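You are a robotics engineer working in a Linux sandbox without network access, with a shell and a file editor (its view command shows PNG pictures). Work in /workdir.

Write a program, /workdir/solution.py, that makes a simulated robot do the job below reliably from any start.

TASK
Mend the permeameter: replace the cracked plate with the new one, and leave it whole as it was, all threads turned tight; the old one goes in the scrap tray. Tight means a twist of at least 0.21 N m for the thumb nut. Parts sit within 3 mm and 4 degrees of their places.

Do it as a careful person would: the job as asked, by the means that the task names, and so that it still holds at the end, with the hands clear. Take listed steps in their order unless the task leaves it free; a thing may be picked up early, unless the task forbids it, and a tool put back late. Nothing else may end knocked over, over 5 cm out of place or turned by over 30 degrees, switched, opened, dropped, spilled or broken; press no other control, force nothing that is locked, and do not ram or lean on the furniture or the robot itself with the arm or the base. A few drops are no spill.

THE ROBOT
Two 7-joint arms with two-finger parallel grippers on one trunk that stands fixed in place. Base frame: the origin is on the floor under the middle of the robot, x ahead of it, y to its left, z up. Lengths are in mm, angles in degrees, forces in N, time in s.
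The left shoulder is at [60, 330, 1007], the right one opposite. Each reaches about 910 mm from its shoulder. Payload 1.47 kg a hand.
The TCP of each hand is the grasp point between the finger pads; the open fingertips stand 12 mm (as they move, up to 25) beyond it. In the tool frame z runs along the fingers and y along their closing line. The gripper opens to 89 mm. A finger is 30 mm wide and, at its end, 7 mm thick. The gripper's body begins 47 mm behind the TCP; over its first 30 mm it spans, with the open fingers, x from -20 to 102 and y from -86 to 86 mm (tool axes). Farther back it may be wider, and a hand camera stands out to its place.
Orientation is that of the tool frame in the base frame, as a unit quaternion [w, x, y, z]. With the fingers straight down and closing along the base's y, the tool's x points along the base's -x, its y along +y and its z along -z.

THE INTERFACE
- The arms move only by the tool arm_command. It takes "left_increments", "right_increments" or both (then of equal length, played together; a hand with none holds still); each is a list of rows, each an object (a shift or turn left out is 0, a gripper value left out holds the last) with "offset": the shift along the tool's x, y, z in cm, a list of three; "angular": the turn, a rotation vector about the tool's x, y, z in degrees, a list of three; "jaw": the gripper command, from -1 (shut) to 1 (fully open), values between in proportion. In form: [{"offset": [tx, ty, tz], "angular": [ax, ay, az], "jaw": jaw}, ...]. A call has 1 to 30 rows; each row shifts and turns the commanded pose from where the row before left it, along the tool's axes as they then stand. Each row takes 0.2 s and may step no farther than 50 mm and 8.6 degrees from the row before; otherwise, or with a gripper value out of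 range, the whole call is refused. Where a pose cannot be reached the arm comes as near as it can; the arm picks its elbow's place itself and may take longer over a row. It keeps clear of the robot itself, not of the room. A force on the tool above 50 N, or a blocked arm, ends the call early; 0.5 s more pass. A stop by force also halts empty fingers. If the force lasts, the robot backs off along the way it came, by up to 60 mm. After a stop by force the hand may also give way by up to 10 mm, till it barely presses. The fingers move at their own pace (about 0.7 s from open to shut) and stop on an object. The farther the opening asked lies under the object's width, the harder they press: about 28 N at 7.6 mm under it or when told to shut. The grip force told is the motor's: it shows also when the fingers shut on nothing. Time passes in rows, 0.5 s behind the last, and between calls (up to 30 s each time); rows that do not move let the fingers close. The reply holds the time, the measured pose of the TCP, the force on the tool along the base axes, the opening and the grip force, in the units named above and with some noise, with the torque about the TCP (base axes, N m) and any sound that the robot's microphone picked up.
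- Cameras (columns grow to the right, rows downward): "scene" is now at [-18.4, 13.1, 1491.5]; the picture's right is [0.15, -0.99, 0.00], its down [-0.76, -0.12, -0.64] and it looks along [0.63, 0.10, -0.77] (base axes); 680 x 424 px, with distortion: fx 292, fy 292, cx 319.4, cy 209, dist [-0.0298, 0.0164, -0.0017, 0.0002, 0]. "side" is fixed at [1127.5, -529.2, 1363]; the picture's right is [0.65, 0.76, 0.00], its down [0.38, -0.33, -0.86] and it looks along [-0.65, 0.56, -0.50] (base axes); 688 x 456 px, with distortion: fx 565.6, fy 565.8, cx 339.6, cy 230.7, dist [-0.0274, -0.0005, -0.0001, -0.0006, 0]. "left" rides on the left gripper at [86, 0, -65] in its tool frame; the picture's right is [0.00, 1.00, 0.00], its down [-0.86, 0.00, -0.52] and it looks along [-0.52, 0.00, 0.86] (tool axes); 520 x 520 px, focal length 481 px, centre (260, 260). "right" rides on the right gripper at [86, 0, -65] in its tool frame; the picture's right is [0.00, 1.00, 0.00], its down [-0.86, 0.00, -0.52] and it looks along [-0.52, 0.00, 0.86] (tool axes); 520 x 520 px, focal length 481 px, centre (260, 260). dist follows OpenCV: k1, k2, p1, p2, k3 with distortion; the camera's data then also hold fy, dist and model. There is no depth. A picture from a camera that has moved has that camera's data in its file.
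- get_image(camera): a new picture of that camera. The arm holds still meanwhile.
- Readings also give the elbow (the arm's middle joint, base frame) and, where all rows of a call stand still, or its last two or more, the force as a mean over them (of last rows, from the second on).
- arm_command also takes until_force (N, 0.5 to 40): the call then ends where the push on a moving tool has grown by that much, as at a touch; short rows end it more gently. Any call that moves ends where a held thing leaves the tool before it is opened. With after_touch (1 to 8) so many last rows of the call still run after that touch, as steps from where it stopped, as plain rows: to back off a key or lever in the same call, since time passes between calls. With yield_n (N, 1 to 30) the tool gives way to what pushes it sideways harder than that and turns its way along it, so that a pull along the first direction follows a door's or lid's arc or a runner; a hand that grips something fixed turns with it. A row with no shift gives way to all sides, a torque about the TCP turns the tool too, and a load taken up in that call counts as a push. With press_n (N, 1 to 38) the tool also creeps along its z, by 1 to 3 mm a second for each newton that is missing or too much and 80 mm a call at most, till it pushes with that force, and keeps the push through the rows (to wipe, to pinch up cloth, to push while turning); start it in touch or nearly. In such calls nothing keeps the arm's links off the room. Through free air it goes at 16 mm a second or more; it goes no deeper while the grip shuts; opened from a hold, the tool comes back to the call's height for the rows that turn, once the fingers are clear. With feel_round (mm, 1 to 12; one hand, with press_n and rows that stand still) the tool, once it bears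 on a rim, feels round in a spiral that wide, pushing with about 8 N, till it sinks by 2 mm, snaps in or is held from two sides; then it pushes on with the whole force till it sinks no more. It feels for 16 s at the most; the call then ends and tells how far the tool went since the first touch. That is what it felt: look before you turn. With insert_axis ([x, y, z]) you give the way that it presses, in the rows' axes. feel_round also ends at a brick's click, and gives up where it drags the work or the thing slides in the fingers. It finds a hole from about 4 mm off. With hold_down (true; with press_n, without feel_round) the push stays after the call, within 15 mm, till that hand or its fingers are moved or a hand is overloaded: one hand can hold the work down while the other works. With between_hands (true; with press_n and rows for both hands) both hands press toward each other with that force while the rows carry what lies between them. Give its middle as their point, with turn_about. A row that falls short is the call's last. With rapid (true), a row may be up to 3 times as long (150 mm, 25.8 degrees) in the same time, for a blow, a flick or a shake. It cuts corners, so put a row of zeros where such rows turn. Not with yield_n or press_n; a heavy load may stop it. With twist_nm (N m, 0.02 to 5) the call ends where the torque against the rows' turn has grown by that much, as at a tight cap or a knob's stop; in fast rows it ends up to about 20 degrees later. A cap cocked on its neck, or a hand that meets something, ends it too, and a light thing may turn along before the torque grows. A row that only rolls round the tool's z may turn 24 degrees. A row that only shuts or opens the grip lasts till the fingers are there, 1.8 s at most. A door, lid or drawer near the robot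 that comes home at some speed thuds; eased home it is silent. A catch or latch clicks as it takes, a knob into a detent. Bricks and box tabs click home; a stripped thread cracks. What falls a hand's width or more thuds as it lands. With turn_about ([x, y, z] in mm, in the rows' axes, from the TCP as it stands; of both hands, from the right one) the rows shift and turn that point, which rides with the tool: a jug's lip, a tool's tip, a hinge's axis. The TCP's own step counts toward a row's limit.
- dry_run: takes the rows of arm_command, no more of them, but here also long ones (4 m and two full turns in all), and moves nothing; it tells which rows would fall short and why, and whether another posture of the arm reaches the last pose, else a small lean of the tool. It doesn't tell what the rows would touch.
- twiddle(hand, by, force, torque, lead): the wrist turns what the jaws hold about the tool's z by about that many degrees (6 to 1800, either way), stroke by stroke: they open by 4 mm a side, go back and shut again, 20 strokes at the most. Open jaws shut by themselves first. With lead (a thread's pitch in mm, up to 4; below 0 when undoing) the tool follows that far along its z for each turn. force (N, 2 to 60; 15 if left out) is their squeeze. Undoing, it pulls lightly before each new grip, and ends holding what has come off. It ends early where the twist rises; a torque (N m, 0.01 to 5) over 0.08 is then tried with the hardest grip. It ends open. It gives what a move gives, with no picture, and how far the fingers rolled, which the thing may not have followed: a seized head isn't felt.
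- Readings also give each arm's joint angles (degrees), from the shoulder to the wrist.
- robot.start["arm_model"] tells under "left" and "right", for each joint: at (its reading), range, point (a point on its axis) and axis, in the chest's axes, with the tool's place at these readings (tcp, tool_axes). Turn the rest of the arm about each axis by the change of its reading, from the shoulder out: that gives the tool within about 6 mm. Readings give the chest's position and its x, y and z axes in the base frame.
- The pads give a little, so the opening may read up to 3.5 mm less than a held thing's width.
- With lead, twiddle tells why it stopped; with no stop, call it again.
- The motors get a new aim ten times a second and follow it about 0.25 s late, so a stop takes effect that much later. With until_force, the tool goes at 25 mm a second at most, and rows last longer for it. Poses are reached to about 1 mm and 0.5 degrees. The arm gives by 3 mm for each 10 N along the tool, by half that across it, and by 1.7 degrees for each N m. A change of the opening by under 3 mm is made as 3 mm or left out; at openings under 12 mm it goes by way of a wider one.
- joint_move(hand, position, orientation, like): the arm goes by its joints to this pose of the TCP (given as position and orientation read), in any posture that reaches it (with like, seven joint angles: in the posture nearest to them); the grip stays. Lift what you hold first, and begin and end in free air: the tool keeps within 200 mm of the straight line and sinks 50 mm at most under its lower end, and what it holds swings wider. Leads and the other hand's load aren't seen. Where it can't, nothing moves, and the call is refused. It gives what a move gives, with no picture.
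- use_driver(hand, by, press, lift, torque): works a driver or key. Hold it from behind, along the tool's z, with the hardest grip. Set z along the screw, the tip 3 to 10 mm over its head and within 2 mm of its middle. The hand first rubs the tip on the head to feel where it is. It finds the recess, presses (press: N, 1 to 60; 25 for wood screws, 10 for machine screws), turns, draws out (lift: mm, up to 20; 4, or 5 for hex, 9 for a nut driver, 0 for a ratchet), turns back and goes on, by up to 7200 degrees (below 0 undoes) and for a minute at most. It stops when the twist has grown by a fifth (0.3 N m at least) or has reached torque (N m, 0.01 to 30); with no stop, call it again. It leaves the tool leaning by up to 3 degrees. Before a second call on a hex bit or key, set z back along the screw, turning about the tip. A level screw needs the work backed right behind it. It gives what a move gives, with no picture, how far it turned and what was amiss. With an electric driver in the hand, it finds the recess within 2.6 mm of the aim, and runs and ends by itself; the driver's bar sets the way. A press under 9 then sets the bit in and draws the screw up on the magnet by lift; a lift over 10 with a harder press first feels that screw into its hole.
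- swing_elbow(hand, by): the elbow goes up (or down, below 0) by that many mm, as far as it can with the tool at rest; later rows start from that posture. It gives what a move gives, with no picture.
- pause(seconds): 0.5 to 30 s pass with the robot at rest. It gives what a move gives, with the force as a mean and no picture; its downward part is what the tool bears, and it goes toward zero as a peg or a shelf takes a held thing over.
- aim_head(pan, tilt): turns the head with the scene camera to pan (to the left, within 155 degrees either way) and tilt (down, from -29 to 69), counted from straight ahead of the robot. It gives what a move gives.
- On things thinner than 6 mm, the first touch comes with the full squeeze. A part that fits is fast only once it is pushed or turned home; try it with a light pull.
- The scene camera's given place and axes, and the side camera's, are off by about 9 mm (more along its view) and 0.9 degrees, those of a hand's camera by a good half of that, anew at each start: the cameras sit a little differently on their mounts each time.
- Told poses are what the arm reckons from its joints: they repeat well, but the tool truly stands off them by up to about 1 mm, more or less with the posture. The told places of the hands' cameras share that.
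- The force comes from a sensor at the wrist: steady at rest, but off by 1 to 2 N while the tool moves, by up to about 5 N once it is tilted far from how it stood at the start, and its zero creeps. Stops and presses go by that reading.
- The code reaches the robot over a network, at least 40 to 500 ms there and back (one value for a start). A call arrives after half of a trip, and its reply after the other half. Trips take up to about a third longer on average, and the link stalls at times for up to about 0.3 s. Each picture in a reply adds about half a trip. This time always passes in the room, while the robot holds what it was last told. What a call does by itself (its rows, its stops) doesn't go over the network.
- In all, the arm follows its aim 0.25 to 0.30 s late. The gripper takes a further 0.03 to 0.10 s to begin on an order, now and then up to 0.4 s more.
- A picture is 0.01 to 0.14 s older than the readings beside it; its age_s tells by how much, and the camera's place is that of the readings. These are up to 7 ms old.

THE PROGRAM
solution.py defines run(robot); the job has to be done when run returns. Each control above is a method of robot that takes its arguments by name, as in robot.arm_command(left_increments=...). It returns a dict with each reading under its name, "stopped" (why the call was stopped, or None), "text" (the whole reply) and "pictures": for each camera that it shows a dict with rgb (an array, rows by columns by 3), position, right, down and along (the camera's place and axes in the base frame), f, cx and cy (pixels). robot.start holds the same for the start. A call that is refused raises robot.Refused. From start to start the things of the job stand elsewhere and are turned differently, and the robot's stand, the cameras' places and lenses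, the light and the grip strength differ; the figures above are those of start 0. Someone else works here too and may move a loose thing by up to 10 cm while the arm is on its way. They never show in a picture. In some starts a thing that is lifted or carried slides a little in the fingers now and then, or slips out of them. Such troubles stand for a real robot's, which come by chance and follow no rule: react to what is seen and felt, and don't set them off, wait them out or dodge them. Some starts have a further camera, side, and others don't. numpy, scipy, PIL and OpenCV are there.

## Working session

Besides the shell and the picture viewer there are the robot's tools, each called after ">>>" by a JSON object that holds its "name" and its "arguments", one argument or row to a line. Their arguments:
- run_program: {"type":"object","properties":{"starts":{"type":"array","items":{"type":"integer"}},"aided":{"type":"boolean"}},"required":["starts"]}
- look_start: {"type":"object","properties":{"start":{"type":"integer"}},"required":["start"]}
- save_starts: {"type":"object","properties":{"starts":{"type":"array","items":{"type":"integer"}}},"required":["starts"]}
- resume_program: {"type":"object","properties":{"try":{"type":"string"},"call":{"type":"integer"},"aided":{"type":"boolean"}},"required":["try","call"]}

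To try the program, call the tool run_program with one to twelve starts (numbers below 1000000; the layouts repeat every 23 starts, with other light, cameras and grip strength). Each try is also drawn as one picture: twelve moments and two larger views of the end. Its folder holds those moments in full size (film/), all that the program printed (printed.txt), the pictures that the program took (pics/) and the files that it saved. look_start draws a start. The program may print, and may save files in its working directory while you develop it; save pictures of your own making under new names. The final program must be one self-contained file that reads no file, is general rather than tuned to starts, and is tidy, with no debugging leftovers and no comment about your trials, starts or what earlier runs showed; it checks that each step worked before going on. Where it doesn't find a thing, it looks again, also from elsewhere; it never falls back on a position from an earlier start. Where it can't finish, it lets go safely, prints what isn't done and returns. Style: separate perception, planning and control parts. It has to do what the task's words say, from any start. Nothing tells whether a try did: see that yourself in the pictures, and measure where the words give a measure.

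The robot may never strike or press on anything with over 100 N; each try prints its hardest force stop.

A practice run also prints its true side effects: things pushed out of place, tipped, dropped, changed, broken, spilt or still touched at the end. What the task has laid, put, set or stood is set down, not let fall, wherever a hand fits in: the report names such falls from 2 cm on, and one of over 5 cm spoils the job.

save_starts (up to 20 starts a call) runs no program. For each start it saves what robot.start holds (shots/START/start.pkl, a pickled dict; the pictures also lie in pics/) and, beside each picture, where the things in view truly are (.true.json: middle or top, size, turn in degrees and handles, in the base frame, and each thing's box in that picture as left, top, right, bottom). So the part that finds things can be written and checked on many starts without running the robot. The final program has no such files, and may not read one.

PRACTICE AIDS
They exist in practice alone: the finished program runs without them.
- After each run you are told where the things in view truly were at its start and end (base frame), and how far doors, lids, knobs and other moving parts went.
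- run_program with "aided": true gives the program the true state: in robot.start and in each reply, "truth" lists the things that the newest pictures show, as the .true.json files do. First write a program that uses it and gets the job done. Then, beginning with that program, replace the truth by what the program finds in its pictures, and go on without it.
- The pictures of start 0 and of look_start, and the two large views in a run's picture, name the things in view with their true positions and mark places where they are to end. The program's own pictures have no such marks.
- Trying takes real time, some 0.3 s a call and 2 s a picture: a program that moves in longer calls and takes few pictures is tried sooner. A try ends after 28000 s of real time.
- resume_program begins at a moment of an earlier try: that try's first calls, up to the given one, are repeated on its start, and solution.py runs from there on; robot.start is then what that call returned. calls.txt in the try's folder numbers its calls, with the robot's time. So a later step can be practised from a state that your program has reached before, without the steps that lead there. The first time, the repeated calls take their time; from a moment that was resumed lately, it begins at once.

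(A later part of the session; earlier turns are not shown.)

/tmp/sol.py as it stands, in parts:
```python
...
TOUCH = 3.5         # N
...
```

>>> {"name": "run_program", "arguments": {
  "starts": [0,1,2,5,7,8,10,11],
  "aided": true
}}

```text
start 0: the program ran to its end; ended at 1316 s after 477 calls; force stops 0; side effects: none; picture: runs/017_start0/film.png
truly, at the start (base frame, mm): cell base middle [598.0, -42.0, 795.0], turned 43.0 degrees; new plate middle [600.0, 135.0, 744.0], turned -49.0 degrees; brass soil ring middle [591.0, -49.0, 791.0], turned 43.0 degrees; cell head middle [591.0, -49.0, 832.0], turned 43.0 degrees; thumb nut middle [554.0, -83.0, 841.0], turned 43.0 degrees; thumb nut middle [627.0, -15.0, 841.0], turned 43.0 degrees; cracked plate middle [591.0, -49.0, 766.0], turned 43.0 degrees; scrap top [804.0, 101.0, 744.0], turned -1.0 degrees; cell leaflet middle [582.0, 397.0, 873.0], turned -7.0 degrees
truly, at the end (base frame, mm): cell base middle [598.0, -42.0, 795.0], turned 43.0 degrees; new plate middle [589.0, -50.0, 767.0], turned -47.0 degrees; brass soil ring middle [591.0, -49.0, 791.0], turned 4.0 degrees; cell head middle [591.0, -48.0, 833.0], turned 42.0 degrees; thumb nut middle [554.0, -83.0, 845.0], turned 10.0 degrees; thumb nut middle [627.0, -15.0, 840.0], turned -174.0 degrees; cracked plate middle [805.0, 100.0, 748.0], turned 101.0 degrees; scrap top [804.0, 101.0, 744.0], turned -1.0 degrees; cell leaflet middle [582.0, 397.0, 873.0], turned -7.0 degrees
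1166s   the thumb nut has not gone all the way down
1201s   the thumb nut has not gone all the way down
1228s   the thumb nut has not gone all the way down
1255s   the thumb nut has not gone all the way down
1284s   the thumb nut has not gone all the way down
1311s   the thumb nut has not gone all the way down
1315s Not done: put on the thumb nut; make sure that the thumb nut is tight; make sure that the thumb nut is tight; leave the cell where it stood
calls 477 sim 1315.4 real 1432

start 1: the program ran to its end; ended at 1277 s after 471 calls; force stops 0; side effects: none; picture: runs/017_start1/film.png
truly, at the start (base frame, mm): cell base middle [685.0, -8.0, 795.0], turned -47.0 degrees; new plate middle [589.0, -243.0, 744.0], turned -162.0 degrees; brass soil ring middle [678.0, -1.0, 791.0], turned -47.0 degrees; cell head middle [678.0, -1.0, 832.0], turned -47.0 degrees; thumb nut middle [644.0, 36.0, 841.0], turned -47.0 degrees; thumb nut middle [712.0, -37.0, 841.0], turned -47.0 degrees; cracked plate middle [678.0, -1.0, 766.0], turned -47.0 degrees; scrap top [760.0, -270.0, 744.0], turned -90.0 degrees
truly, at the end (base frame, mm): cell base middle [667.0, -17.0, 795.0], turned -47.0 degrees; new plate middle [661.0, -10.0, 767.0], turned 141.0 degrees; brass soil ring middle [661.0, -10.0, 791.0], turned -46.0 degrees; cell head middle [660.0, -9.0, 834.0], turned -48.0 degrees; thumb nut middle [627.0, 27.0, 840.0], turned 144.0 degrees; thumb nut middle [694.0, -46.0, 847.0], turned 103.0 degrees; cracked plate middle [758.0, -271.0, 748.0], turned 5.0 degrees; scrap top [760.0, -270.0, 744.0], turned -90.0 degrees
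1029s   the thumb nut slipped out of the fingers
1156s   the thumb nut has not gone all the way down
1185s   the thumb nut has not gone all the way down
1217s   the thumb nut has not gone all the way down
1245s   the thumb nut has not gone all the way down
1272s   the thumb nut has not gone all the way down
1277s Not done: put on the thumb nut; make sure that the thumb nut is tight; make sure that the thumb nut is tight; leave the cell where it stood
calls 471 sim 1277.3 real 1448

start 2: the program ran to its end; ended at 1295 s after 452 calls; force stops 0; side effects: none; picture: runs/017_start2/film.png
truly, at the start (base frame, mm): cell base middle [636.0, 80.0, 795.0], turned -91.0 degrees; new plate middle [547.0, -64.0, 744.0], turned -99.0 degrees; brass soil ring middle [636.0, 90.0, 791.0], turned -91.0 degrees; cell head middle [636.0, 90.0, 832.0], turned -91.0 degrees; thumb nut middle [637.0, 140.0, 841.0], turned -91.0 degrees; thumb nut middle [635.0, 40.0, 841.0], turned -91.0 degrees; cracked plate middle [636.0, 90.0, 766.0], turned -91.0 degrees; scrap top [760.0, -170.0, 744.0], turned -90.0 degrees
truly, at the end (base frame, mm): cell base middle [635.0, 80.0, 795.0], turned -92.0 degrees; new plate middle [635.0, 89.0, 767.0], turned -152.0 degrees; brass soil ring middle [635.0, 89.0, 791.0], turned -92.0 degrees; cell head middle [635.0, 91.0, 834.0], turned -92.0 degrees; thumb nut middle [637.0, 140.0, 839.0], turned 21.0 degrees; thumb nut middle [634.0, 40.0, 848.0], turned 176.0 degrees; cracked plate middle [761.0, -169.0, 748.0], turned -46.0 degrees; scrap top [760.0, -170.0, 744.0], turned -90.0 degrees
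1125s   the thumb nut has not gone all the way down
1159s   the thumb nut has not gone all the way down
1191s   the thumb nut has not gone all the way down
1225s   the thumb nut has not gone all the way down
1253s   the thumb nut has not gone all the way down
1290s   the thumb nut has not gone all the way down
1295s Not done: put on the thumb nut; make sure that the thumb nut is tight; make sure that the thumb nut is tight; leave the cell where it stood
calls 452 sim 1295.0 real 1366

start 5: the program ran to its end; ended at 1440 s after 496 calls; force stops 0; side effects: none; picture: runs/017_start5/film.png
truly, at the start (base frame, mm): cell base middle [713.0, 177.0, 795.0], turned -132.0 degrees; new plate middle [663.0, -119.0, 744.0], turned 47.0 degrees; brass soil ring middle [720.0, 185.0, 791.0], turned -132.0 degrees; cell head middle [720.0, 185.0, 832.0], turned -132.0 degrees; thumb nut middle [754.0, 221.0, 841.0], turned -132.0 degrees; thumb nut middle [686.0, 148.0, 841.0], turned -132.0 degrees; cracked plate middle [720.0, 185.0, 766.0], turned -132.0 degrees; scrap top [810.0, -170.0, 744.0], turned -90.0 degrees
truly, at the end (base frame, mm): cell base middle [713.0, 178.0, 795.0], turned -133.0 degrees; new plate middle [720.0, 184.0, 767.0], turned 97.0 degrees; brass soil ring middle [720.0, 184.0, 791.0], turned -132.0 degrees; cell head middle [720.0, 186.0, 834.0], turned -133.0 degrees; thumb nut middle [754.0, 222.0, 840.0], turned -78.0 degrees; thumb nut middle [686.0, 149.0, 847.0], turned 154.0 degrees; cracked plate middle [810.0, -170.0, 748.0], turned 170.0 degrees; scrap top [810.0, -170.0, 744.0], turned -90.0 degrees
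1252s   the thumb nut has not gone all the way down
1294s   the thumb nut has not gone all the way down
1328s   the thumb nut has not gone all the way down
1365s   the thumb nut has not gone all the way down
1399s   the thumb nut has not gone all the way down
1434s   the thumb nut has not gone all the way down
1440s Not done: put on the thumb nut; make sure that the thumb nut is tight; make sure that the thumb nut is tight; leave the cell where it stood
calls 496 sim 1439.9 real 1501

start 7: the program ran to its end; ended at 1144 s after 449 calls; force stops 0; side effects: none; picture: runs/017_start7/film.png
truly, at the start (base frame, mm): cell base middle [682.0, 142.0, 795.0], turned -133.0 degrees; new plate middle [794.0, -112.0, 744.0], turned -57.0 degrees; brass soil ring middle [688.0, 149.0, 791.0], turned -133.0 degrees; cell head middle [688.0, 149.0, 832.0], turned -133.0 degrees; thumb nut middle [723.0, 185.0, 841.0], turned -133.0 degrees; thumb nut middle [654.0, 113.0, 841.0], turned -133.0 degrees; cracked plate middle [689.0, 149.0, 766.0], turned -133.0 degrees; scrap top [585.0, -223.0, 744.0], turned 60.0 degrees; scrap tray middle [585.0, -223.0, 754.0], turned 60.0 degrees
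truly, at the end (base frame, mm): cell base middle [682.0, 142.0, 795.0], turned -133.0 degrees; new plate middle [689.0, 149.0, 766.0], turned -24.0 degrees; brass soil ring middle [689.0, 149.0, 791.0], turned -133.0 degrees; cell head middle [593.0, 326.0, 761.0], turned -140.0 degrees; thumb nut middle [625.0, 244.0, 748.0], turned -168.0 degrees; thumb nut middle [681.0, 293.0, 748.0], turned 176.0 degrees; cracked plate middle [585.0, -223.0, 748.0], turned 134.0 degrees; scrap top [585.0, -223.0, 744.0], turned 60.0 degrees
896s   the cell could not be made out
940s   the cell could not be made out
985s   the cell could not be made out
1030s   the cell could not be made out
1076s   the cell could not be made out
1121s   the cell could not be made out
1144s Not done: put on the head; put on the thumb nut; put on the thumb nut; make sure that the thumb nut is tight; make sure that the thumb nut is tight; leave the cell where it stood
calls 449 sim 1144.1 real 1123

start 8: the program ran to its end; ended at 1396 s after 560 calls; force stops 0; side effects: wj cell nut1 on the floor; picture: runs/017_start8/film.png
truly, at the start (base frame, mm): cell base middle [632.0, 91.0, 795.0], turned -80.0 degrees; new plate middle [764.0, 86.0, 744.0], turned 149.0 degrees; brass soil ring middle [630.0, 101.0, 791.0], turned -80.0 degrees; cell head middle [630.0, 101.0, 832.0], turned -80.0 degrees; thumb nut middle [621.0, 150.0, 841.0], turned -80.0 degrees; thumb nut middle [639.0, 52.0, 841.0], turned -80.0 degrees; cracked plate middle [630.0, 101.0, 766.0], turned -80.0 degrees; scrap top [760.0, -170.0, 744.0], turned -90.0 degrees; scrap tray middle [760.0, -170.0, 754.0], turned -90.0 degrees
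truly, at the end (base frame, mm): cell base middle [631.0, 91.0, 795.0], turned -80.0 degrees; new plate middle [629.0, 101.0, 766.0], turned 12.0 degrees; brass soil ring middle [630.0, 101.0, 791.0], turned -81.0 degrees; cell head middle [629.0, 102.0, 833.0], turned -80.0 degrees; thumb nut middle [621.0, 150.0, 840.0], turned -139.0 degrees; thumb nut middle [151.0, 724.0, 15.0], turned -103.0 degrees; cracked plate middle [760.0, -169.0, 748.0], turned -49.0 degrees; scrap top [760.0, -170.0, 744.0], turned -90.0 degrees
517s   the head slipped out of the fingers
796s   the new plate does not go down into its seat
802s   the new plate slipped out of the fingers
1287s   the thumb nut lies where this hand can't grip it
1296s   the thumb nut lies where this hand can't grip it
1304s   the thumb nut lies where this hand can't grip it
1313s   the thumb nut lies where this hand can't grip it
1353s   the thumb nut lies where this hand can't grip it
1391s   the thumb nut lies where this hand can't grip it
1396s Not done: put on the thumb nut; make sure that the thumb nut is tight; make sure that the thumb nut is tight; leave the cell where it stood
calls 560 sim 1395.5 real 1432

start 10: the program ran to its end; ended at 1432 s after 496 calls; force stops 0; side effects: none; picture: runs/017_start10/film.png
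truly, at the start (base frame, mm): cell base middle [649.0, 10.0, 795.0], turned -75.0 degrees; new plate middle [770.0, -27.0, 744.0], turned 103.0 degrees; brass soil ring middle [646.0, 20.0, 791.0], turned -75.0 degrees; cell head middle [646.0, 20.0, 832.0], turned -75.0 degrees; thumb nut middle [633.0, 68.0, 841.0], turned -75.0 degrees; thumb nut middle [659.0, -29.0, 841.0], turned -75.0 degrees; cracked plate middle [646.0, 20.0, 766.0], turned -75.0 degrees; scrap top [760.0, -270.0, 744.0], turned -90.0 degrees
truly, at the end (base frame, mm): cell base middle [647.0, 10.0, 795.0], turned -76.0 degrees; new plate middle [646.0, 19.0, 767.0], turned 73.0 degrees; brass soil ring middle [645.0, 19.0, 791.0], turned -77.0 degrees; cell head middle [644.0, 21.0, 833.0], turned -76.0 degrees; thumb nut middle [633.0, 69.0, 840.0], turned -126.0 degrees; thumb nut middle [657.0, -28.0, 845.0], turned 169.0 degrees; cracked plate middle [760.0, -269.0, 748.0], turned -22.0 degrees; scrap top [760.0, -270.0, 744.0], turned -90.0 degrees
1261s   the thumb nut has not gone all the way down
1292s   the thumb nut has not gone all the way down
1324s   the thumb nut has not gone all the way down
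1364s   the thumb nut has not gone all the way down
1398s   the thumb nut has not gone all the way down
1427s   the thumb nut has not gone all the way down
1432s Not done: put on the thumb nut; make sure that the thumb nut is tight; make sure that the thumb nut is tight; leave the cell where it stood
calls 496 sim 1432.3 real 1583

start 11: the program ran to its end; ended at 1179 s after 465 calls; force stops 0; side effects: none; picture: runs/017_start11/film.png
truly, at the start (base frame, mm): cell base middle [677.0, 69.0, 795.0], turned -26.0 degrees; new plate middle [572.0, -55.0, 744.0], turned 87.0 degrees; brass soil ring middle [668.0, 74.0, 791.0], turned -26.0 degrees; cell head middle [668.0, 74.0, 832.0], turned -26.0 degrees; thumb nut middle [623.0, 96.0, 841.0], turned -26.0 degrees; thumb nut middle [713.0, 52.0, 841.0], turned -26.0 degrees; cracked plate middle [668.0, 74.0, 766.0], turned -26.0 degrees; scrap top [725.0, -136.0, 744.0], turned -75.0 degrees
truly, at the end (base frame, mm): cell base middle [663.0, 75.0, 795.0], turned -26.0 degrees; new plate middle [572.0, -55.0, 744.0], turned 87.0 degrees; brass soil ring middle [653.0, 80.0, 791.0], turned -26.0 degrees; cell head middle [716.0, 274.0, 761.0], turned -45.0 degrees; thumb nut middle [708.0, 177.0, 748.0], turned -123.0 degrees; thumb nut middle [644.0, 209.0, 748.0], turned 9.0 degrees; cracked plate middle [654.0, 80.0, 766.0], turned -26.0 degrees; scrap top [725.0, -136.0, 744.0], turned -75.0 degrees
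571s   the soil ring is not on the cell
694s   the soil ring is nowhere to be seen
800s   a pose was out of reach
929s   the soil ring is nowhere to be seen
1052s   the soil ring is nowhere to be seen
1174s   the soil ring is nowhere to be seen
1179s Not done: take off the soil ring; put the cracked plate in the scrap tray; put on the new plate; put on the soil ring; put on the head; put on the thumb nut; put on the thumb nut; make sure that the thumb nut is tight; make sure that the thumb nut is tight; leave the cell where it stood
calls 465 sim 1179.2 real 1096
```

```bash
cd /workdir; n=$(grep -n "put on the head" runs/017_start2/log.txt | head -1 | cut -d: -f1); sed -n "$n,+150p" runs/017_start2/log.txt | grep -E "insert|twiddle \{|find_|####" | sed -E 's/stopped in row ([0-9]+) \((left|right) hand\): the force on the tool changed by as much as was asked; the commanded pose now lies on the row.s line, as far along as the tool got/TOUCH \1/' | cut -c1-250
```

```text
##### 774s put on the head
269 794s l 8rows  p[635.6  89.8 912.7] F[ 0.6 -0.7 -2. ] Mz 0.00 w 32.1 g 28 J7 -62  [move<hover<over_seat<insert]
270 795s l idle  p[635.1  89.4 912.7] F[ 0.7 -0.7 -1.8] Mz 0.01 w 32.1 g 28 J7 -62  [look<over_seat<insert<put_on]
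271 get_image left  [look<over_seat<insert<put_on]
      find_in_hand #271: cell head at [635.   88.3 874.7] yaw 88.9 tilt 0.0 sup 0.91/254 pur 0.98  ERR [-1.  -0.7] z 0.7 yaw -0.1 held [ 1.2  0.2 38. ] change [1.2 0.2 0.3]
      find_cell #271: cell at [634.5  88.3 739.9] yaw 89.7 tilt 0.0 sup 0.99/67 pur 0.00  ERR [-1.7 -2.3] z -0.1 yaw 0.7 
272 797s l 6rows {'until_force': 5.0} p[634.2  89.8 892.3] F[ 0.2 -0.7 -1.7] Mz 0.01 w 32.1 g 28 J7 -61  [feel<approach<insert<put_on]
273 798s l idle  p[634.2  89.6 892.6] F[ 0.4 -0.8 -1.9] Mz 0.01 w 32.1 g 28 J7 -61  [trim<insert<put_on]
274 802s l 27rows {'until_force': 3.5} p[633.9  89.5 876.9] F[ 0.3 -0.6 -1.4] Mz 0.01 w 32.1 g 28 J7 -61 TOUCH 14 [feel<insert<put_on]
275 806s l idle {'press_n': 8, 'feel_round': 3} p[635.9  89.6 849. ] F[ 0.1 -0.7 -1.3] Mz 0.00 w 32.1 g 28 J7 -62 the left tool went since the first touch: [1.4, 0.5, -27.6] | stopped in row 5 (left hand): it sank and bears again, or is held from two
276 807s l jaw  p[636.   89.5 849.2] F[ 0.5 -0.8  0. ] Mz 0.00 w 44.4 g 0 J7 -62  [jaws<let_go<insert<put_on]
      find_cell #280: cell at [635.4  88.9 739.9] yaw 88.8 tilt 0.0 sup 0.97/214 pur 0.97  ERR [-0.8 -1.7] z -0.1 yaw -0.2 
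      find_on_cell #280: cell head at [635.5  88.3 810.9] yaw 88.5 tilt 0.0 sup 0.97/265 pur 0.97  ERR [-0.5 -1.7] z -0.1 yaw -0.5 
##### 811s put on the thumb nut
293 831s l 8rows  p[636.8 138.5 912.3] F[ 1.  -1.3 -0.3] Mz 0.00 w 31.5 g 28 J7 -67  [move<hover<over_seat<insert]
294 832s l idle  p[636.5 138.  911.8] F[ 0.4 -0.7 -0.4] Mz 0.00 w 31.5 g 28 J7 -67  [look<over_seat<insert<put_on]
295 get_image left  [look<over_seat<insert<put_on]
      find_in_hand #295: thumb nut at [636.4 138.2 883.2] yaw 89.0 tilt 0.0 sup 0.86/93 pur 1.00  ERR [-0.6 -0.8] z 0.2 held [-0.3  0.1 28.6] change [-0.3  0.1  0.3]
      find_cell #295: cell at [635.5  88.6 739.9] yaw 88.9 tilt 0.0 sup 0.99/155 pur 1.00  ERR [-0.7 -2. ] z -0.1 yaw -0.1 
296 834s l 8rows {'until_force': 5.0} p[636.9 137.7 882.8] F[ 0.5 -0.6  0. ] Mz 0.01 w 31.5 g 28 J7 -67  [feel<approach<insert<put_on]
297 835s l idle  p[636.8 137.7 883.1] F[ 0.5 -0.7  0. ] Mz 0.01 w 31.5 g 28 J7 -67  [trim<insert<put_on]
298 836s l 1rows  p[636.7 137.8 882. ] F[ 0.7 -0.7 -0.2] Mz 0.01 w 31.5 g 28 J7 -67  [move<trim<insert<put_on]
299 837s l idle  p[636.7 137.8 882.1] F[ 0.6 -0.6 -0.2] Mz 0.01 w 31.5 g 28 J7 -67  [trim<insert<put_on]
300 838s l 1rows  p[636.3 137.3 881.9] F[ 0.4 -1.  -0.2] Mz 0.01 w 31.5 g 28 J7 -66  [move<trim<insert<put_on]
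301 839s l idle  p[636.5 138.  882.9] F[ 0.7 -0.7 -0.3] Mz 0.01 w 31.5 g 28 J7 -66  [trim<insert<put_on]
302 842s l 8rows {'until_force': 3.5} p[636.4 137.9 871.6] F[ 0.3 -0.8  0. ] Mz 0.01 w 31.5 g 28 J7 -66  [feel<insert<put_on]
303 843s l 8rows {'until_force': 3.5} p[636.5 138.3 869.3] F[ 0.2 -0.8  0.2] Mz 0.00 w 31.5 g 28 J7 -66 TOUCH 5 [feel<insert<put_on]
304 845s l jaw  p[636.5 138.3 869.3] F[ 0.3 -0.9 -0.2] Mz 0.01 w 43.5 g 0 J7 -66  [jaws<let_go<insert<put_on]
307 897s l twiddle {'by': 720, 'lead': 1.25, 'force': 15, 'torque': 0.32} p[636.9 138.2 865.6] F[ 0.2 -0.8 -0.6] Mz 0.01 w 47.1 g 0 J7 -67 fingers rolled: 720.0 | strokes: 6 [twiddle<turn<screw_home<put_on]
310 950s l twiddle {'by': 720, 'lead': 1.25, 'force': 15, 'torque': 0.32} p[636.3 138.7 861.8] F[ 0.3 -0.6 -0.5] Mz 0.01 w 47.1 g 0 J7 -66 fingers rolled: 720.0 | strokes: 6 [twiddle<turn<screw_home<put_on]
313 1002s l twiddle {'by': 720, 'lead': 1.25, 'force': 15, 'torque': 0.32} p[636.8 138.9 860.5] F[ 0.  -0.4 -0.5] Mz 0.01 w 46.8 g 0 J7 -66 fingers rolled: 720.0 | strokes: 6 [twiddle<turn<screw_home<put_on]
316 1052s l twiddle {'by': 720, 'lead': 1.25, 'force': 15, 'torque': 0.32} p[636.6 138.7 859.3] F[ 0.3 -0.4 -0.4] Mz 0.01 w 46.8 g 0 J7 -74 fingers rolled: 343.0 | strokes: 6 | stopped: the twist at the wrist rose to the torque asked for [twiddle<tur
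      find_cell #321: cell at [635.1  89.  739.9] yaw 88.5 tilt 0.0 sup 0.99/140 pur 1.00  ERR [-0.1 -1.6] z -0.1 yaw -0.5 
      find_on_cell #321: thumb nut at [636.2 138.4 832.9] yaw 125.7 tilt 0.0 sup 0.95/78 pur 0.93  ERR [-0.8 -1.6] z 1.9 
##### 1056s put on the thumb nut
334 1078s l 11rows  p[634.5  39.1 912.5] F[ 0.6 -0.3 -0.7] Mz 0.00 w 29.7 g 28 J7 -57  [move<hover<over_seat<insert]
335 1079s l idle  p[634.2  39.  912.2] F[ 0.2 -0.3 -0.8] Mz 0.01 w 29.7 g 28 J7 -57  [look<over_seat<insert<put_on]
336 get_image left  [look<over_seat<insert<put_on]
      find_in_hand #336: thumb nut at [634.   39.8 884. ] yaw 88.7 tilt 0.0 sup 0.63/76 pur 1.00  ERR [-1.  -1.2] z -0.0 held [-0.7  0.1 28.2] change [-0.7  0.1 -0.1]
      find_cell #336: cell at [635.4  89.  739.9] yaw 88.5 tilt 0.0 sup 0.96/193 pur 0.99  ERR [ 0.2 -1.6] z -0.1 yaw -0.5 
337 1082s l 8rows {'until_force': 5.0} p[634.1  37.4 882.9] F[ 0.  -0.5 -0.5] Mz 0.01 w 29.7 g 28 J7 -57  [feel<approach<insert<put_on]
338 1083s l idle  p[634.1  37.4 882.8] F[ 0.  -0.4 -0.5] Mz 0.01 w 29.7 g 28 J7 -57  [trim<insert<put_on]
339 1084s l 1rows  p[634.4  38.5 883. ] F[ 0.1 -0.3 -0.7] Mz 0.00 w 29.7 g 28 J7 -58  [move<trim<insert<put_on]
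340 1084s l idle  p[634.2  38.4 882.8] F[ 0.1 -0.3 -0.6] Mz 0.00 w 29.7 g 28 J7 -58  [trim<insert<put_on]
341 1085s l 1rows  p[634.8  38.1 882.7] F[ 0.  -0.4 -0.7] Mz 0.01 w 29.7 g 28 J7 -57  [move<trim<insert<put_on]
342 1086s l idle  p[634.6  38.  882.1] F[ 0.1 -0.3 -0.6] Mz 0.00 w 29.7 g 28 J7 -57  [trim<insert<put_on]
343 1087s l 1rows  p[634.6  37.9 882.1] F[ 0.1 -0.3 -0.7] Mz 0.00 w 29.7 g 27 J7 -57  [move<trim<insert<put_on]
344 1088s l idle  p[634.6  38.  882.1] F[ 0.2 -0.4 -0.7] Mz 0.00 w 29.7 g 28 J7 -57  [trim<insert<put_on]
345 1089s l 1rows  p[633.4  38.1 882. ] F[ 0.2 -0.2 -0.7] Mz 0.01 w 29.7 g 28 J7 -57  [move<trim<insert<put_on]
346 1092s l 8rows {'until_force': 3.5} p[634.   38.1 871.5] F[ 0.  -0.4 -1.2] Mz 0.01 w 29.7 g 28 J7 -57  [feel<insert<put_on]
347 1093s l 8rows {'until_force': 3.5} p[633.9  38.3 869.4] F[-0.3 -0.2  0.2] Mz 0.01 w 29.7 g 27 J7 -57 TOUCH 4 [feel<insert<put_on]
348 1094s l jaw  p[633.9  38.2 869.4] F[-0.1 -0.3 -0.3] Mz 0.01 w 43.5 g 0 J7 -57  [jaws<let_go<insert<put_on]
351 1120s l twiddle {'by': 720, 'lead': 1.25, 'force': 15, 'torque': 0.32} p[633.5  39.1 867.3] F[ 0.3 -0.1 -0.6] Mz 0.01 w 44.4 g 0 J7 -28 fingers rolled: 114.0 | strokes: 4 | stopped: the twist at the wrist rose to the torque asked for [twiddle<tur
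      find_cell #356: cell at [635.2  89.1 739.9] yaw 88.3 tilt 0.0 sup 0.92/203 pur 0.81  ERR [-0.2 -1.5] z -0.1 yaw 0.3 
      find_on_cell #356: thumb nut at [633.4  39.5 839.7] yaw 137.6 tilt 0.2 sup 0.97/79 pur 0.81  ERR [-0.6 -0.5] z -0.3 
##### 1125s   the thumb nut has not gone all the way down
      find_cell #359: cell at [635.1  89.1 739.9] yaw 88.3 tilt 0.0 sup 0.92/203 pur 0.80  ERR [-0.3 -1.5] z -0.1 yaw 0.3 
      find_on_cell #359: thumb nut at [633.3  38.6 840.7] yaw 87.6 tilt 0.7 sup 0.95/80 pur 0.80  ERR [-0.7 -1.4] z 0.7 
      find_cell #363: cell at [635.1  89.1 739.9] yaw 88.3 tilt 0.0 sup 0.92/203 pur 0.80  ERR [-0.3 -1.5] z -0.1 yaw 0.3 
      find_on_cell #363: thumb nut at [633.3  39.3 839.9] yaw 137.9 tilt 0.1 sup 0.96/79 pur 0.81  ERR [-0.7 -0.7] z -0.1 
369 1154s l twiddle {'by': 720, 'lead': 1.25, 'force': 15, 'torque': 0.32} p[633.7  39.3 867.7] F[ 0.3 -0.3 -0.5] Mz 0.00 w 46.5 g 0 J7 -100 fingers rolled: 39.0 | strokes: 2 | stopped: the twist at the wrist rose to the torque asked for [twiddle<tur
      find_cell #374: cell at [635.   89.  739.9] yaw 88.3 tilt 0.0 sup 0.92/203 pur 0.80  ERR [-0.3 -1.6] z -0.1 yaw 0.3 
      find_on_cell #374: thumb nut at [633.3  38.8 840.3] yaw 103.0 tilt 0.3 sup 0.94/79 pur 0.81  ERR [-0.7 -1.2] z 0.3 
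##### 1159s   the thumb nut has not gone all the way down
      find_cell #377: cell at [635.1  89.  739.9] yaw 88.3 tilt 0.0 sup 0.92/203 pur 0.80  ERR [-0.3 -1.6] z -0.1 yaw 0.3 
```

```bash
cd /workdir && cat > dev/lg.sh <<'E'
#!/bin/bash
# lg.sh RUN PATTERN BEFORE AFTER [NTH]
f=/workdir/runs/$1/log.txt; n=$(grep -n -E "$2" $f | sed -n "${5:-1}p" | cut -d: -f1)
sed -n "$((n-$3>0?n-$3:1)),$((n+$4))p" $f | sed -E 's/stopped in row ([0-9]+) \((left|right) hand\): the force on the tool changed by as much as was asked; the commanded pose now lies on the row.s line, as far along as the tool got/TOUCH \1/; s/\{.until_force.: ([0-9.]+)\}/u\1/; s/; the commanded pose is now the measured one//; s/  +/ /g' | grep -v -E "idle.*\[(look|touch_down)|get_image" | cut -c1-${W:-210}
E
chmod +x dev/lg.sh; dev/lg.sh 017_start8 "head slipped" 8 22; echo ....; dev/lg.sh 017_start8 "does not go down" 22 14; echo ...; dev/lg.sh 017_start8 "can.t grip" 3 8
```

```text
 find_cell #106: cell at [630.6 101.2 739.2] yaw 100.1 tilt 0.0 sup 0.94/247 pur 0.98 ERR [ 0.4 -0.3] z -0.8 yaw 0.1 
 find_on_cell #106: cell head at [630.5 100.8 810.2] yaw 100.0 tilt 0.0 sup 0.96/253 pur 0.97 ERR [ 0.5 -0.2] z -0.8 yaw -0.0 
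107 510s l 16rows u5.0 p[629.9 101.4 846.2] F[ 0.4 -0.4 0.6] Mz 0.02 w 43.6 g 0 J7 -54 [feel<approach<grasp<take_out]
108 512s l jaw p[630. 101.3 846.4] F[ 0.4 -0.3 0.9] Mz 0.02 w 32.0 g 28 J7 -54 [jaws<shut_on<grasp<take_out]
109 514s l 22rows u10.0 p[629.7 101.3 868.4] F[ 0.2 -0.3 0.5] Mz 0.00 w 16.8 g 0 J7 -54 stopped in row 12 (left hand): the held thing left the tool [feel<take_out<take_off]
110 516s l 3rows p[629.9 101.2 911.2] F[ 0.8 -0.4 0.4] Mz 0.00 w 16.8 g 0 J7 -54 [move<rise<take_out<take_off]
111 517s l jaw p[630.1 101. 911.5] F[ 0.5 -0.5 0.5] Mz 0.00 w 44.8 g 0 J7 -54 [jaws<let_go<move<rise]
##### 517s the head slipped out of the fingers
112 518s l 1rows p[630.2 100.9 910.4] F[ 0.5 -0.4 0.4] Mz 0.00 w 44.8 g 0 J7 -54 [move<hover<over_seat<inspect]
 find_cell #114: cell at [630.8 101.4 738.9] yaw 100.2 tilt 0.0 sup 0.70/266 pur 0.03 ERR [ 0.7 -0. ] z -1.1 yaw 0.2 
 find_on_cell #114: cell head at [631.2 101. 810.2] yaw 99.6 tilt 0.0 sup 0.95/253 pur 0.97 ERR [ 0.2 -0. ] z -0.8 yaw -0.4 
115 520s l jaw p[630.2 100.9 910.5] F[ 0.6 -0.3 0.4] Mz 0.01 w 44.8 g 0 J7 -54 [jaws<take_out<take_off]
116 521s l 1rows p[630.2 100.9 910.5] F[ 0.5 -0.4 0.4] Mz 0.01 w 44.8 g 0 J7 -54 [move<hover<over_seat<inspect]
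 find_cell #118: cell at [630.8 101.3 739.2] yaw 100.2 tilt 0.0 sup 0.95/249 pur 0.98 ERR [ 0.7 -0.1] z -0.8 yaw 0.2 
 find_on_cell #118: cell head at [631.2 101. 810.2] yaw 99.6 tilt 0.0 sup 0.96/253 pur 0.97 ERR [ 0.2 -0. ] z -0.8 yaw -0.4 
119 526s l 16rows u5.0 p[631.1 101.7 846.4] F[ 0.5 -0.4 0.8] Mz 0.01 w 44.8 g 0 J7 -54 [feel<approach<grasp<take_out]
120 528s l jaw p[631. 101.6 846.6] F[ 0.4 -0.4 1. ] Mz 0.00 w 32.0 g 28 J7 -54 [jaws<shut_on<grasp<take_out]
121 533s l 22rows u10.0 p[630.8 101.5 890.8] F[ 0.5 -0.4 -1.2] Mz 0.00 w 32.0 g 28 J7 -54 [feel<take_out<take_off]
122 534s l 2rows p[630.4 101.1 911. ] F[ 0.4 -0.3 -1.2] Mz 0.01 w 32.0 g 28 J7 -54 [move<rise<take_out<take_off]
 find_in_hand #124: cell head at [630.2 100.6 874.3] yaw 99.8 tilt 0.0 sup 0.85/226 pur 0.98 ERR [-0.8 0.6] z -0.7 yaw -0.2 held [ 0.5 0.3 36.2] change [ 0.5 0.3 -1.5]
125 538s l 10rows p[741.1 254. 910.7] F[ 0.4 -0.5 -1.2] Mz 0.00 w 32.0 g 28 J7 -1 [move<hover<set_down<park]
126 540s l 5rows p[741.6 253.5 830.1] F[ 0.4 -0.3 -1.1] Mz 0.01 w 32.0 g 28 J7 -1 [move<set_down<park<take_off]
127 543s l 13rows u5.0 p[741.4 254. 781.9] F[ 0.6 -0.5 -1.3] Mz 0.01 w 32.0 g 28 J7 -2 [feel<approach<touch_down<set_down]
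128 546s l 15rows u3.5 p[741.5 254.4 775.8] F[ 0.5 -0.5 -0.9] Mz 0.01 w 32.0 g 28 J7 -2 TOUCH 11 [feel<touch_down<set_down<park]
....
 find #250: new plate at [557.1 365.3 739.4] yaw -175.9 tilt 0.0 sup 0.98/100 pur 1.00 ERR [0.1 0.3] z -0.6 
251 751s l 14rows u5.0 p[557.4 365. 764.1] F[ 0.6 -0.2 0.4] Mz 0.01 w 66.8 g 0 J7 -4 [feel<approach<touch_down<grasp]
252 754s l 11rows u3.5 p[557.5 365.1 759.7] F[ 0.2 -0.3 0.9] Mz 0.00 w 66.8 g 0 J7 -4 TOUCH 9 [feel<touch_down<grasp<pick]
254 755s l 1rows p[557.6 365.1 762.7] F[ 0.4 -0.3 0.3] Mz 0.00 w 66.8 g 0 J7 -4 [move<grasp<pick<fetch]
255 756s l jaw p[557.6 365. 762.6] F[ 0.4 -0.4 0.4] Mz 0.00 w 53.2 g 27 J7 -4 [jaws<shut_on<grasp<pick]
256 758s l 4rows p[556.7 364.9 774.6] F[ 0.4 -0.2 -0.1] Mz 0.00 w 53.2 g 28 J7 -3 [move<pick<fetch<put_on]
257 760s l 7rows p[557.7 365. 912. ] F[ 0.5 -0.1 -0.1] Mz 0.00 w 53.2 g 28 J7 -1 [move<rise<pick<fetch]
258 763s l 11rows p[629.2 101.1 910.7] F[ 0.5 -0.2 -0.3] Mz 0.01 w 53.2 g 28 J7 -54 [move<hover<over_seat<insert]
 find_in_hand #260: new plate at [628.8 100.9 888.6] yaw 100.2 tilt 0.0 sup 0.87/119 pur 1.00 ERR [-0.2 -0.1] z 0.6 held [ 0.4 0.3 22.3] change [ 0.4 0.3 -0.8]
 find_cell #260: cell at [630.6 101.2 739.2] yaw 100.0 tilt 0.0 sup 0.99/210 pur 1.00 ERR [ 0.5 -0.3] z -0.8 yaw -0.0 
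261 770s l 26rows u5.0 p[629.3 101.6 809.8] F[ 0.5 -0.1 0.1] Mz 0.02 w 52.8 g 28 J7 -54 [feel<approach<insert<put_on]
262 771s l idle p[629.3 101.5 810.2] F[0.6 0. 0. ] Mz 0.02 w 52.8 g 28 J7 -54 [trim<insert<put_on]
263 772s l 1rows p[630.7 101.4 809.9] F[ 0.5 -0.1 0. ] Mz 0.01 w 52.8 g 28 J7 -54 [move<trim<insert<put_on]
264 773s l idle p[630.6 101.4 810. ] F[ 0.4 0. -0.1] Mz 0.02 w 52.8 g 28 J7 -54 [trim<insert<put_on]
265 777s l 17rows u3.5 p[630.9 101.1 788.5] F[ 0.7 -0.1 0.7] Mz 0.02 w 52.8 g 28 J7 -54 TOUCH 17 [feel<insert<put_on]
266 795s l idle {'press_n': 8, 'feel_round': 3} p[629.2 99.7 788.3] F[-2.5 3.2 8.4] Mz -0.04 w 52.8 g 28 J7 -50 the left tool went since the first touch: [-1.7, -1.3, -0.2] [insert<put_on]
267 796s l 10rows u3.5 p[629.5 100.1 788.3] F[0.7 0. 0.5] Mz 0.01 w 52.8 g 28 J7 -51 TOUCH 4 [feel<insert<put_on]
##### 796s the new plate does not go down into its seat
268 798s l 7rows p[629.3 100.8 911.1] F[ 0.6 -0.1 0. ] Mz -0.02 w 52.8 g 28 J7 -52 [move<rise<recover]
 find_in_hand #270: new plate at [629.6 100.2 885.5] yaw 102.4 tilt 0.0 sup 0.91/115 pur 1.00 ERR [-0.4 -0.8] z 0.5 held [ 0.5 0.3 25.8] change [ 0.1 -0. 3.5]
271 801s l 11rows p[592.7 238.2 911.3] F[0.2 0.2 0.5] Mz 0.01 w 38.8 g 0 J7 -25 stopped in row 6 (left hand): the held thing left the tool [move<hover<set_down<park]
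272 802s l jaw p[592.5 238.3 911.1] F[0.5 0.1 0.3] Mz 0.01 w 66.8 g 0 J7 -25 heard: thud, thud [jaws<let_go<move<hover]
##### 802s the new plate slipped out of the fingers
273 804s l 4rows p[671.1 223.6 956.9] F[0.4 0. 0.5] Mz 0.01 w 66.8 g 0 J7 -1 [move<hover<view<search]
 find #275: new plate NONE 
276 808s l 8rows p[ 630.8 133.2 1008.8] F[0.4 0.1 0.3] Mz 0.01 w 66.8 g 0 J7 -48 [move<hover<view<search]
...
 find #483: thumb nut at [616.6 34.5 739.2] yaw 13.8 tilt 0.0 sup 0.61/31 pur 0.84 ERR [ -4.4 -115.5] z -92.8 
##### 1287s the thumb nut lies where this hand can't grip it
484 1290s l 7rows p[637.9 51.3 911.9] F[ 1.6 0. -0.3] Mz -0.01 w 44.8 g 0 J7 -49 [move<hover<over_seat<inspect]
 find_cell #486: cell at [629.5 101.2 739.2] yaw 99.4 tilt 0.0 sup 0.95/203 pur 0.96 ERR [ 0.3 -0.2] z -0.8 yaw -0.6 
 find_on_cell #486: thumb nut NONE 
487 1294s l 7rows p[677. 2.7 968.1] F[ 1.6 0.4 -0.6] Mz 0.00 w 44.8 g 0 J7 2 [move<hover<view<search]
```

```bash
cd /workdir && W=170 dev/lg.sh 017_start8 "new plate slipped" 0 75 | grep -v -E "1rows|trim"; grep -n "heard" runs/017_start8/log.txt | cut -c1-200
```

```text
##### 802s the new plate slipped out of the fingers
273 804s l 4rows p[671.1 223.6 956.9] F[0.4 0. 0.5] Mz 0.01 w 66.8 g 0 J7 -1 [move<hover<view<search]
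 find #275: new plate NONE 
276 808s l 8rows p[ 630.8 133.2 1008.8] F[0.4 0.1 0.3] Mz 0.01 w 66.8 g 0 J7 -48 [move<hover<view<search]
 find #278: new plate NONE 
279 813s l 16rows p[ 664.1 323. 1008.2] F[ 0.6 -0.1 0.3] Mz 0.01 w 66.8 g 0 J7 48 [move<hover<view<search]
 find #281: new plate NONE 
282 818s l 13rows p[ 328.8 430. 1118.4] F[0.4 0.2 0.1] Mz 0.01 w 66.8 g 0 J7 59 [move<hover<rest<clues]
283 819s r aim_head {'pan': 0, 'tilt': 48} p[ 329.7 -430.2 1119.6] F[-0.5 -0.1 -1. ] Mz -0.01 w 67.2 g 0 J7 17 [look_from_head<clues<search<recover]
285 824s l 15rows p[653.2 206.4 941.3] F[0.7 0.2 0.1] Mz 0.01 w 66.8 g 0 J7 -2 [move<hover<view<search]
 find #287: new plate NONE 
288 829s l 15rows p[ 329.5 430.1 1119.4] F[0.8 0.3 0.2] Mz 0.00 w 66.8 g 0 J7 11 [move<hover<rest<use]
289 832s r 9rows p[ 517.8 -383.2 939.2] F[-0.7 -0.1 -1.3] Mz 0.00 w 67.2 g 0 J7 -1 [move<hover<view<search]
 find #291: new plate NONE 
292 836s r 9rows p[ 329.2 -430.1 1119.7] F[-0.2 0. -1.6] Mz 0.01 w 67.2 g 0 J7 23 [move<hover<rest<clues]
293 837s r aim_head {'pan': 25, 'tilt': 48} p[ 329.5 -430.5 1119.7] F[-0.6 -0.1 -1.1] Mz 0.00 w 67.2 g 0 J7 23 [look_from_head<clues<search<recover]
295 842s l 15rows p[653.3 200.5 939.7] F[0.4 0.2 0. ] Mz 0.01 w 66.8 g 0 J7 -2 [move<hover<view<search]
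 find #297: new plate NONE 
298 847s l 15rows p[ 329.6 430.2 1119.5] F[0.4 0.2 0.3] Mz 0.00 w 66.8 g 0 J7 10 [move<hover<rest<use]
299 849s r 10rows p[ 513.6 -348.1 939.1] F[-0.7 -0.2 -0.6] Mz 0.00 w 67.2 g 0 J7 1 [move<hover<view<search]
 find #301: new plate NONE 
302 853s r 10rows p[ 328.9 -430.2 1120. ] F[-0.2 -0.2 -0.8] Mz 0.00 w 67.2 g 0 J7 24 [move<hover<rest<clues]
303 855s r aim_head {'pan': -25, 'tilt': 48} p[ 329.2 -430.2 1119.8] F[-0.4 -0.1 -0.9] Mz 0.00 w 67.2 g 0 J7 24 [look_from_head<clues<search<recover]
305 859s l 15rows p[653.3 206.5 939. ] F[ 0.6 0.4 -0.2] Mz 0.01 w 66.8 g 0 J7 -2 [move<hover<view<search]
 find #307: new plate NONE 
308 864s l 15rows p[ 329.2 430.8 1118.7] F[0.7 0.2 0. ] Mz 0.01 w 66.8 g 0 J7 11 [move<hover<rest<use]
309 867s r 9rows p[ 511.8 -419.1 939.5] F[-0.1 -0.3 -0.6] Mz -0.01 w 67.2 g 0 J7 0 [move<hover<view<search]
 find #311: new plate NONE 
312 871s r 9rows p[ 329.3 -430.8 1119.1] F[-0.1 -0.2 -1. ] Mz -0.01 w 67.2 g 0 J7 24 [move<hover<rest<use]
313 876s l 18rows p[ 728.4 89. 1037. ] F[0.7 0.1 0. ] Mz -0.01 w 66.8 g 0 J7 -1 [move<hover<view<clues]
316 880s l 6rows p[664.9 189.5 939.7] F[0.6 0.1 0.1] Mz 0.01 w 66.8 g 0 J7 -3 [move<hover<view<search]
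 find #318: new plate at [597.7 204. 739.2] yaw 0.0 tilt 0.0 sup 0.87/30 pur 1.00 ERR [ 0.7 -0. ] z -0.8 
319 882s l jaw p[665.1 189.6 940.1] F[0.8 0.3 0.1] Mz 0.01 w 66.8 g 0 J7 -3 [jaws<pick<fetch<put_on]
320 886s l 15rows p[598.2 204. 911.8] F[0.7 0.2 0.1] Mz 0.00 w 66.8 g 0 J7 113 [move<hover<view<pick]
 find #322: new plate at [597.9 203.5 739.2] yaw 0.0 tilt 0.0 sup 0.87/54 pur 1.00 ERR [ 0.9 -0.5] z -0.8 
324 889s l 5rows p[598.6 204.2 817.8] F[0.8 0.2 0.3] Mz 0.01 w 66.8 g 0 J7 110 [move<pick<fetch<put_on]
 find #326: new plate at [597.7 203.4 739.4] yaw 0.0 tilt 0.0 sup 0.97/80 pur 1.00 ERR [ 0.7 -0.6] z -0.6 
327 894s l 14rows u5.0 p[598.9 204.3 763.8] F[0.7 0.2 0. ] Mz 0.02 w 66.8 g 0 J7 108 [feel<approach<touch_down<grasp]
331 900s l jaw p[596.6 204.1 762.8] F[0.8 2.9 0.4] Mz 0.09 w 54.0 g 28 J7 108 [jaws<shut_on<grasp<pick]
332 901s l 4rows p[597.2 203.2 775.1] F[ 0.6 0. -0.4] Mz 0.00 w 54.0 g 28 J7 109 [move<pick<fetch<put_on]
333 903s l 7rows p[596.8 203.2 911.3] F[ 0.6 0. -0.5] Mz 0.01 w 54.0 g 28 J7 114 [move<rise<pick<fetch]
334 909s l 24rows p[630.3 100. 911. ] F[ 0.6 -0.2 -0.3] Mz 0.00 w 54.0 g 28 J7 -55 [move<hover<over_seat<insert]
337:272 802s l jaw  p[592.5 238.3 911.1] F[0.5 0.1 0.3] Mz 0.01 w 66.8 g 0 J7 -25 heard: thud, thud [jaws<let_go<move<hover]
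```

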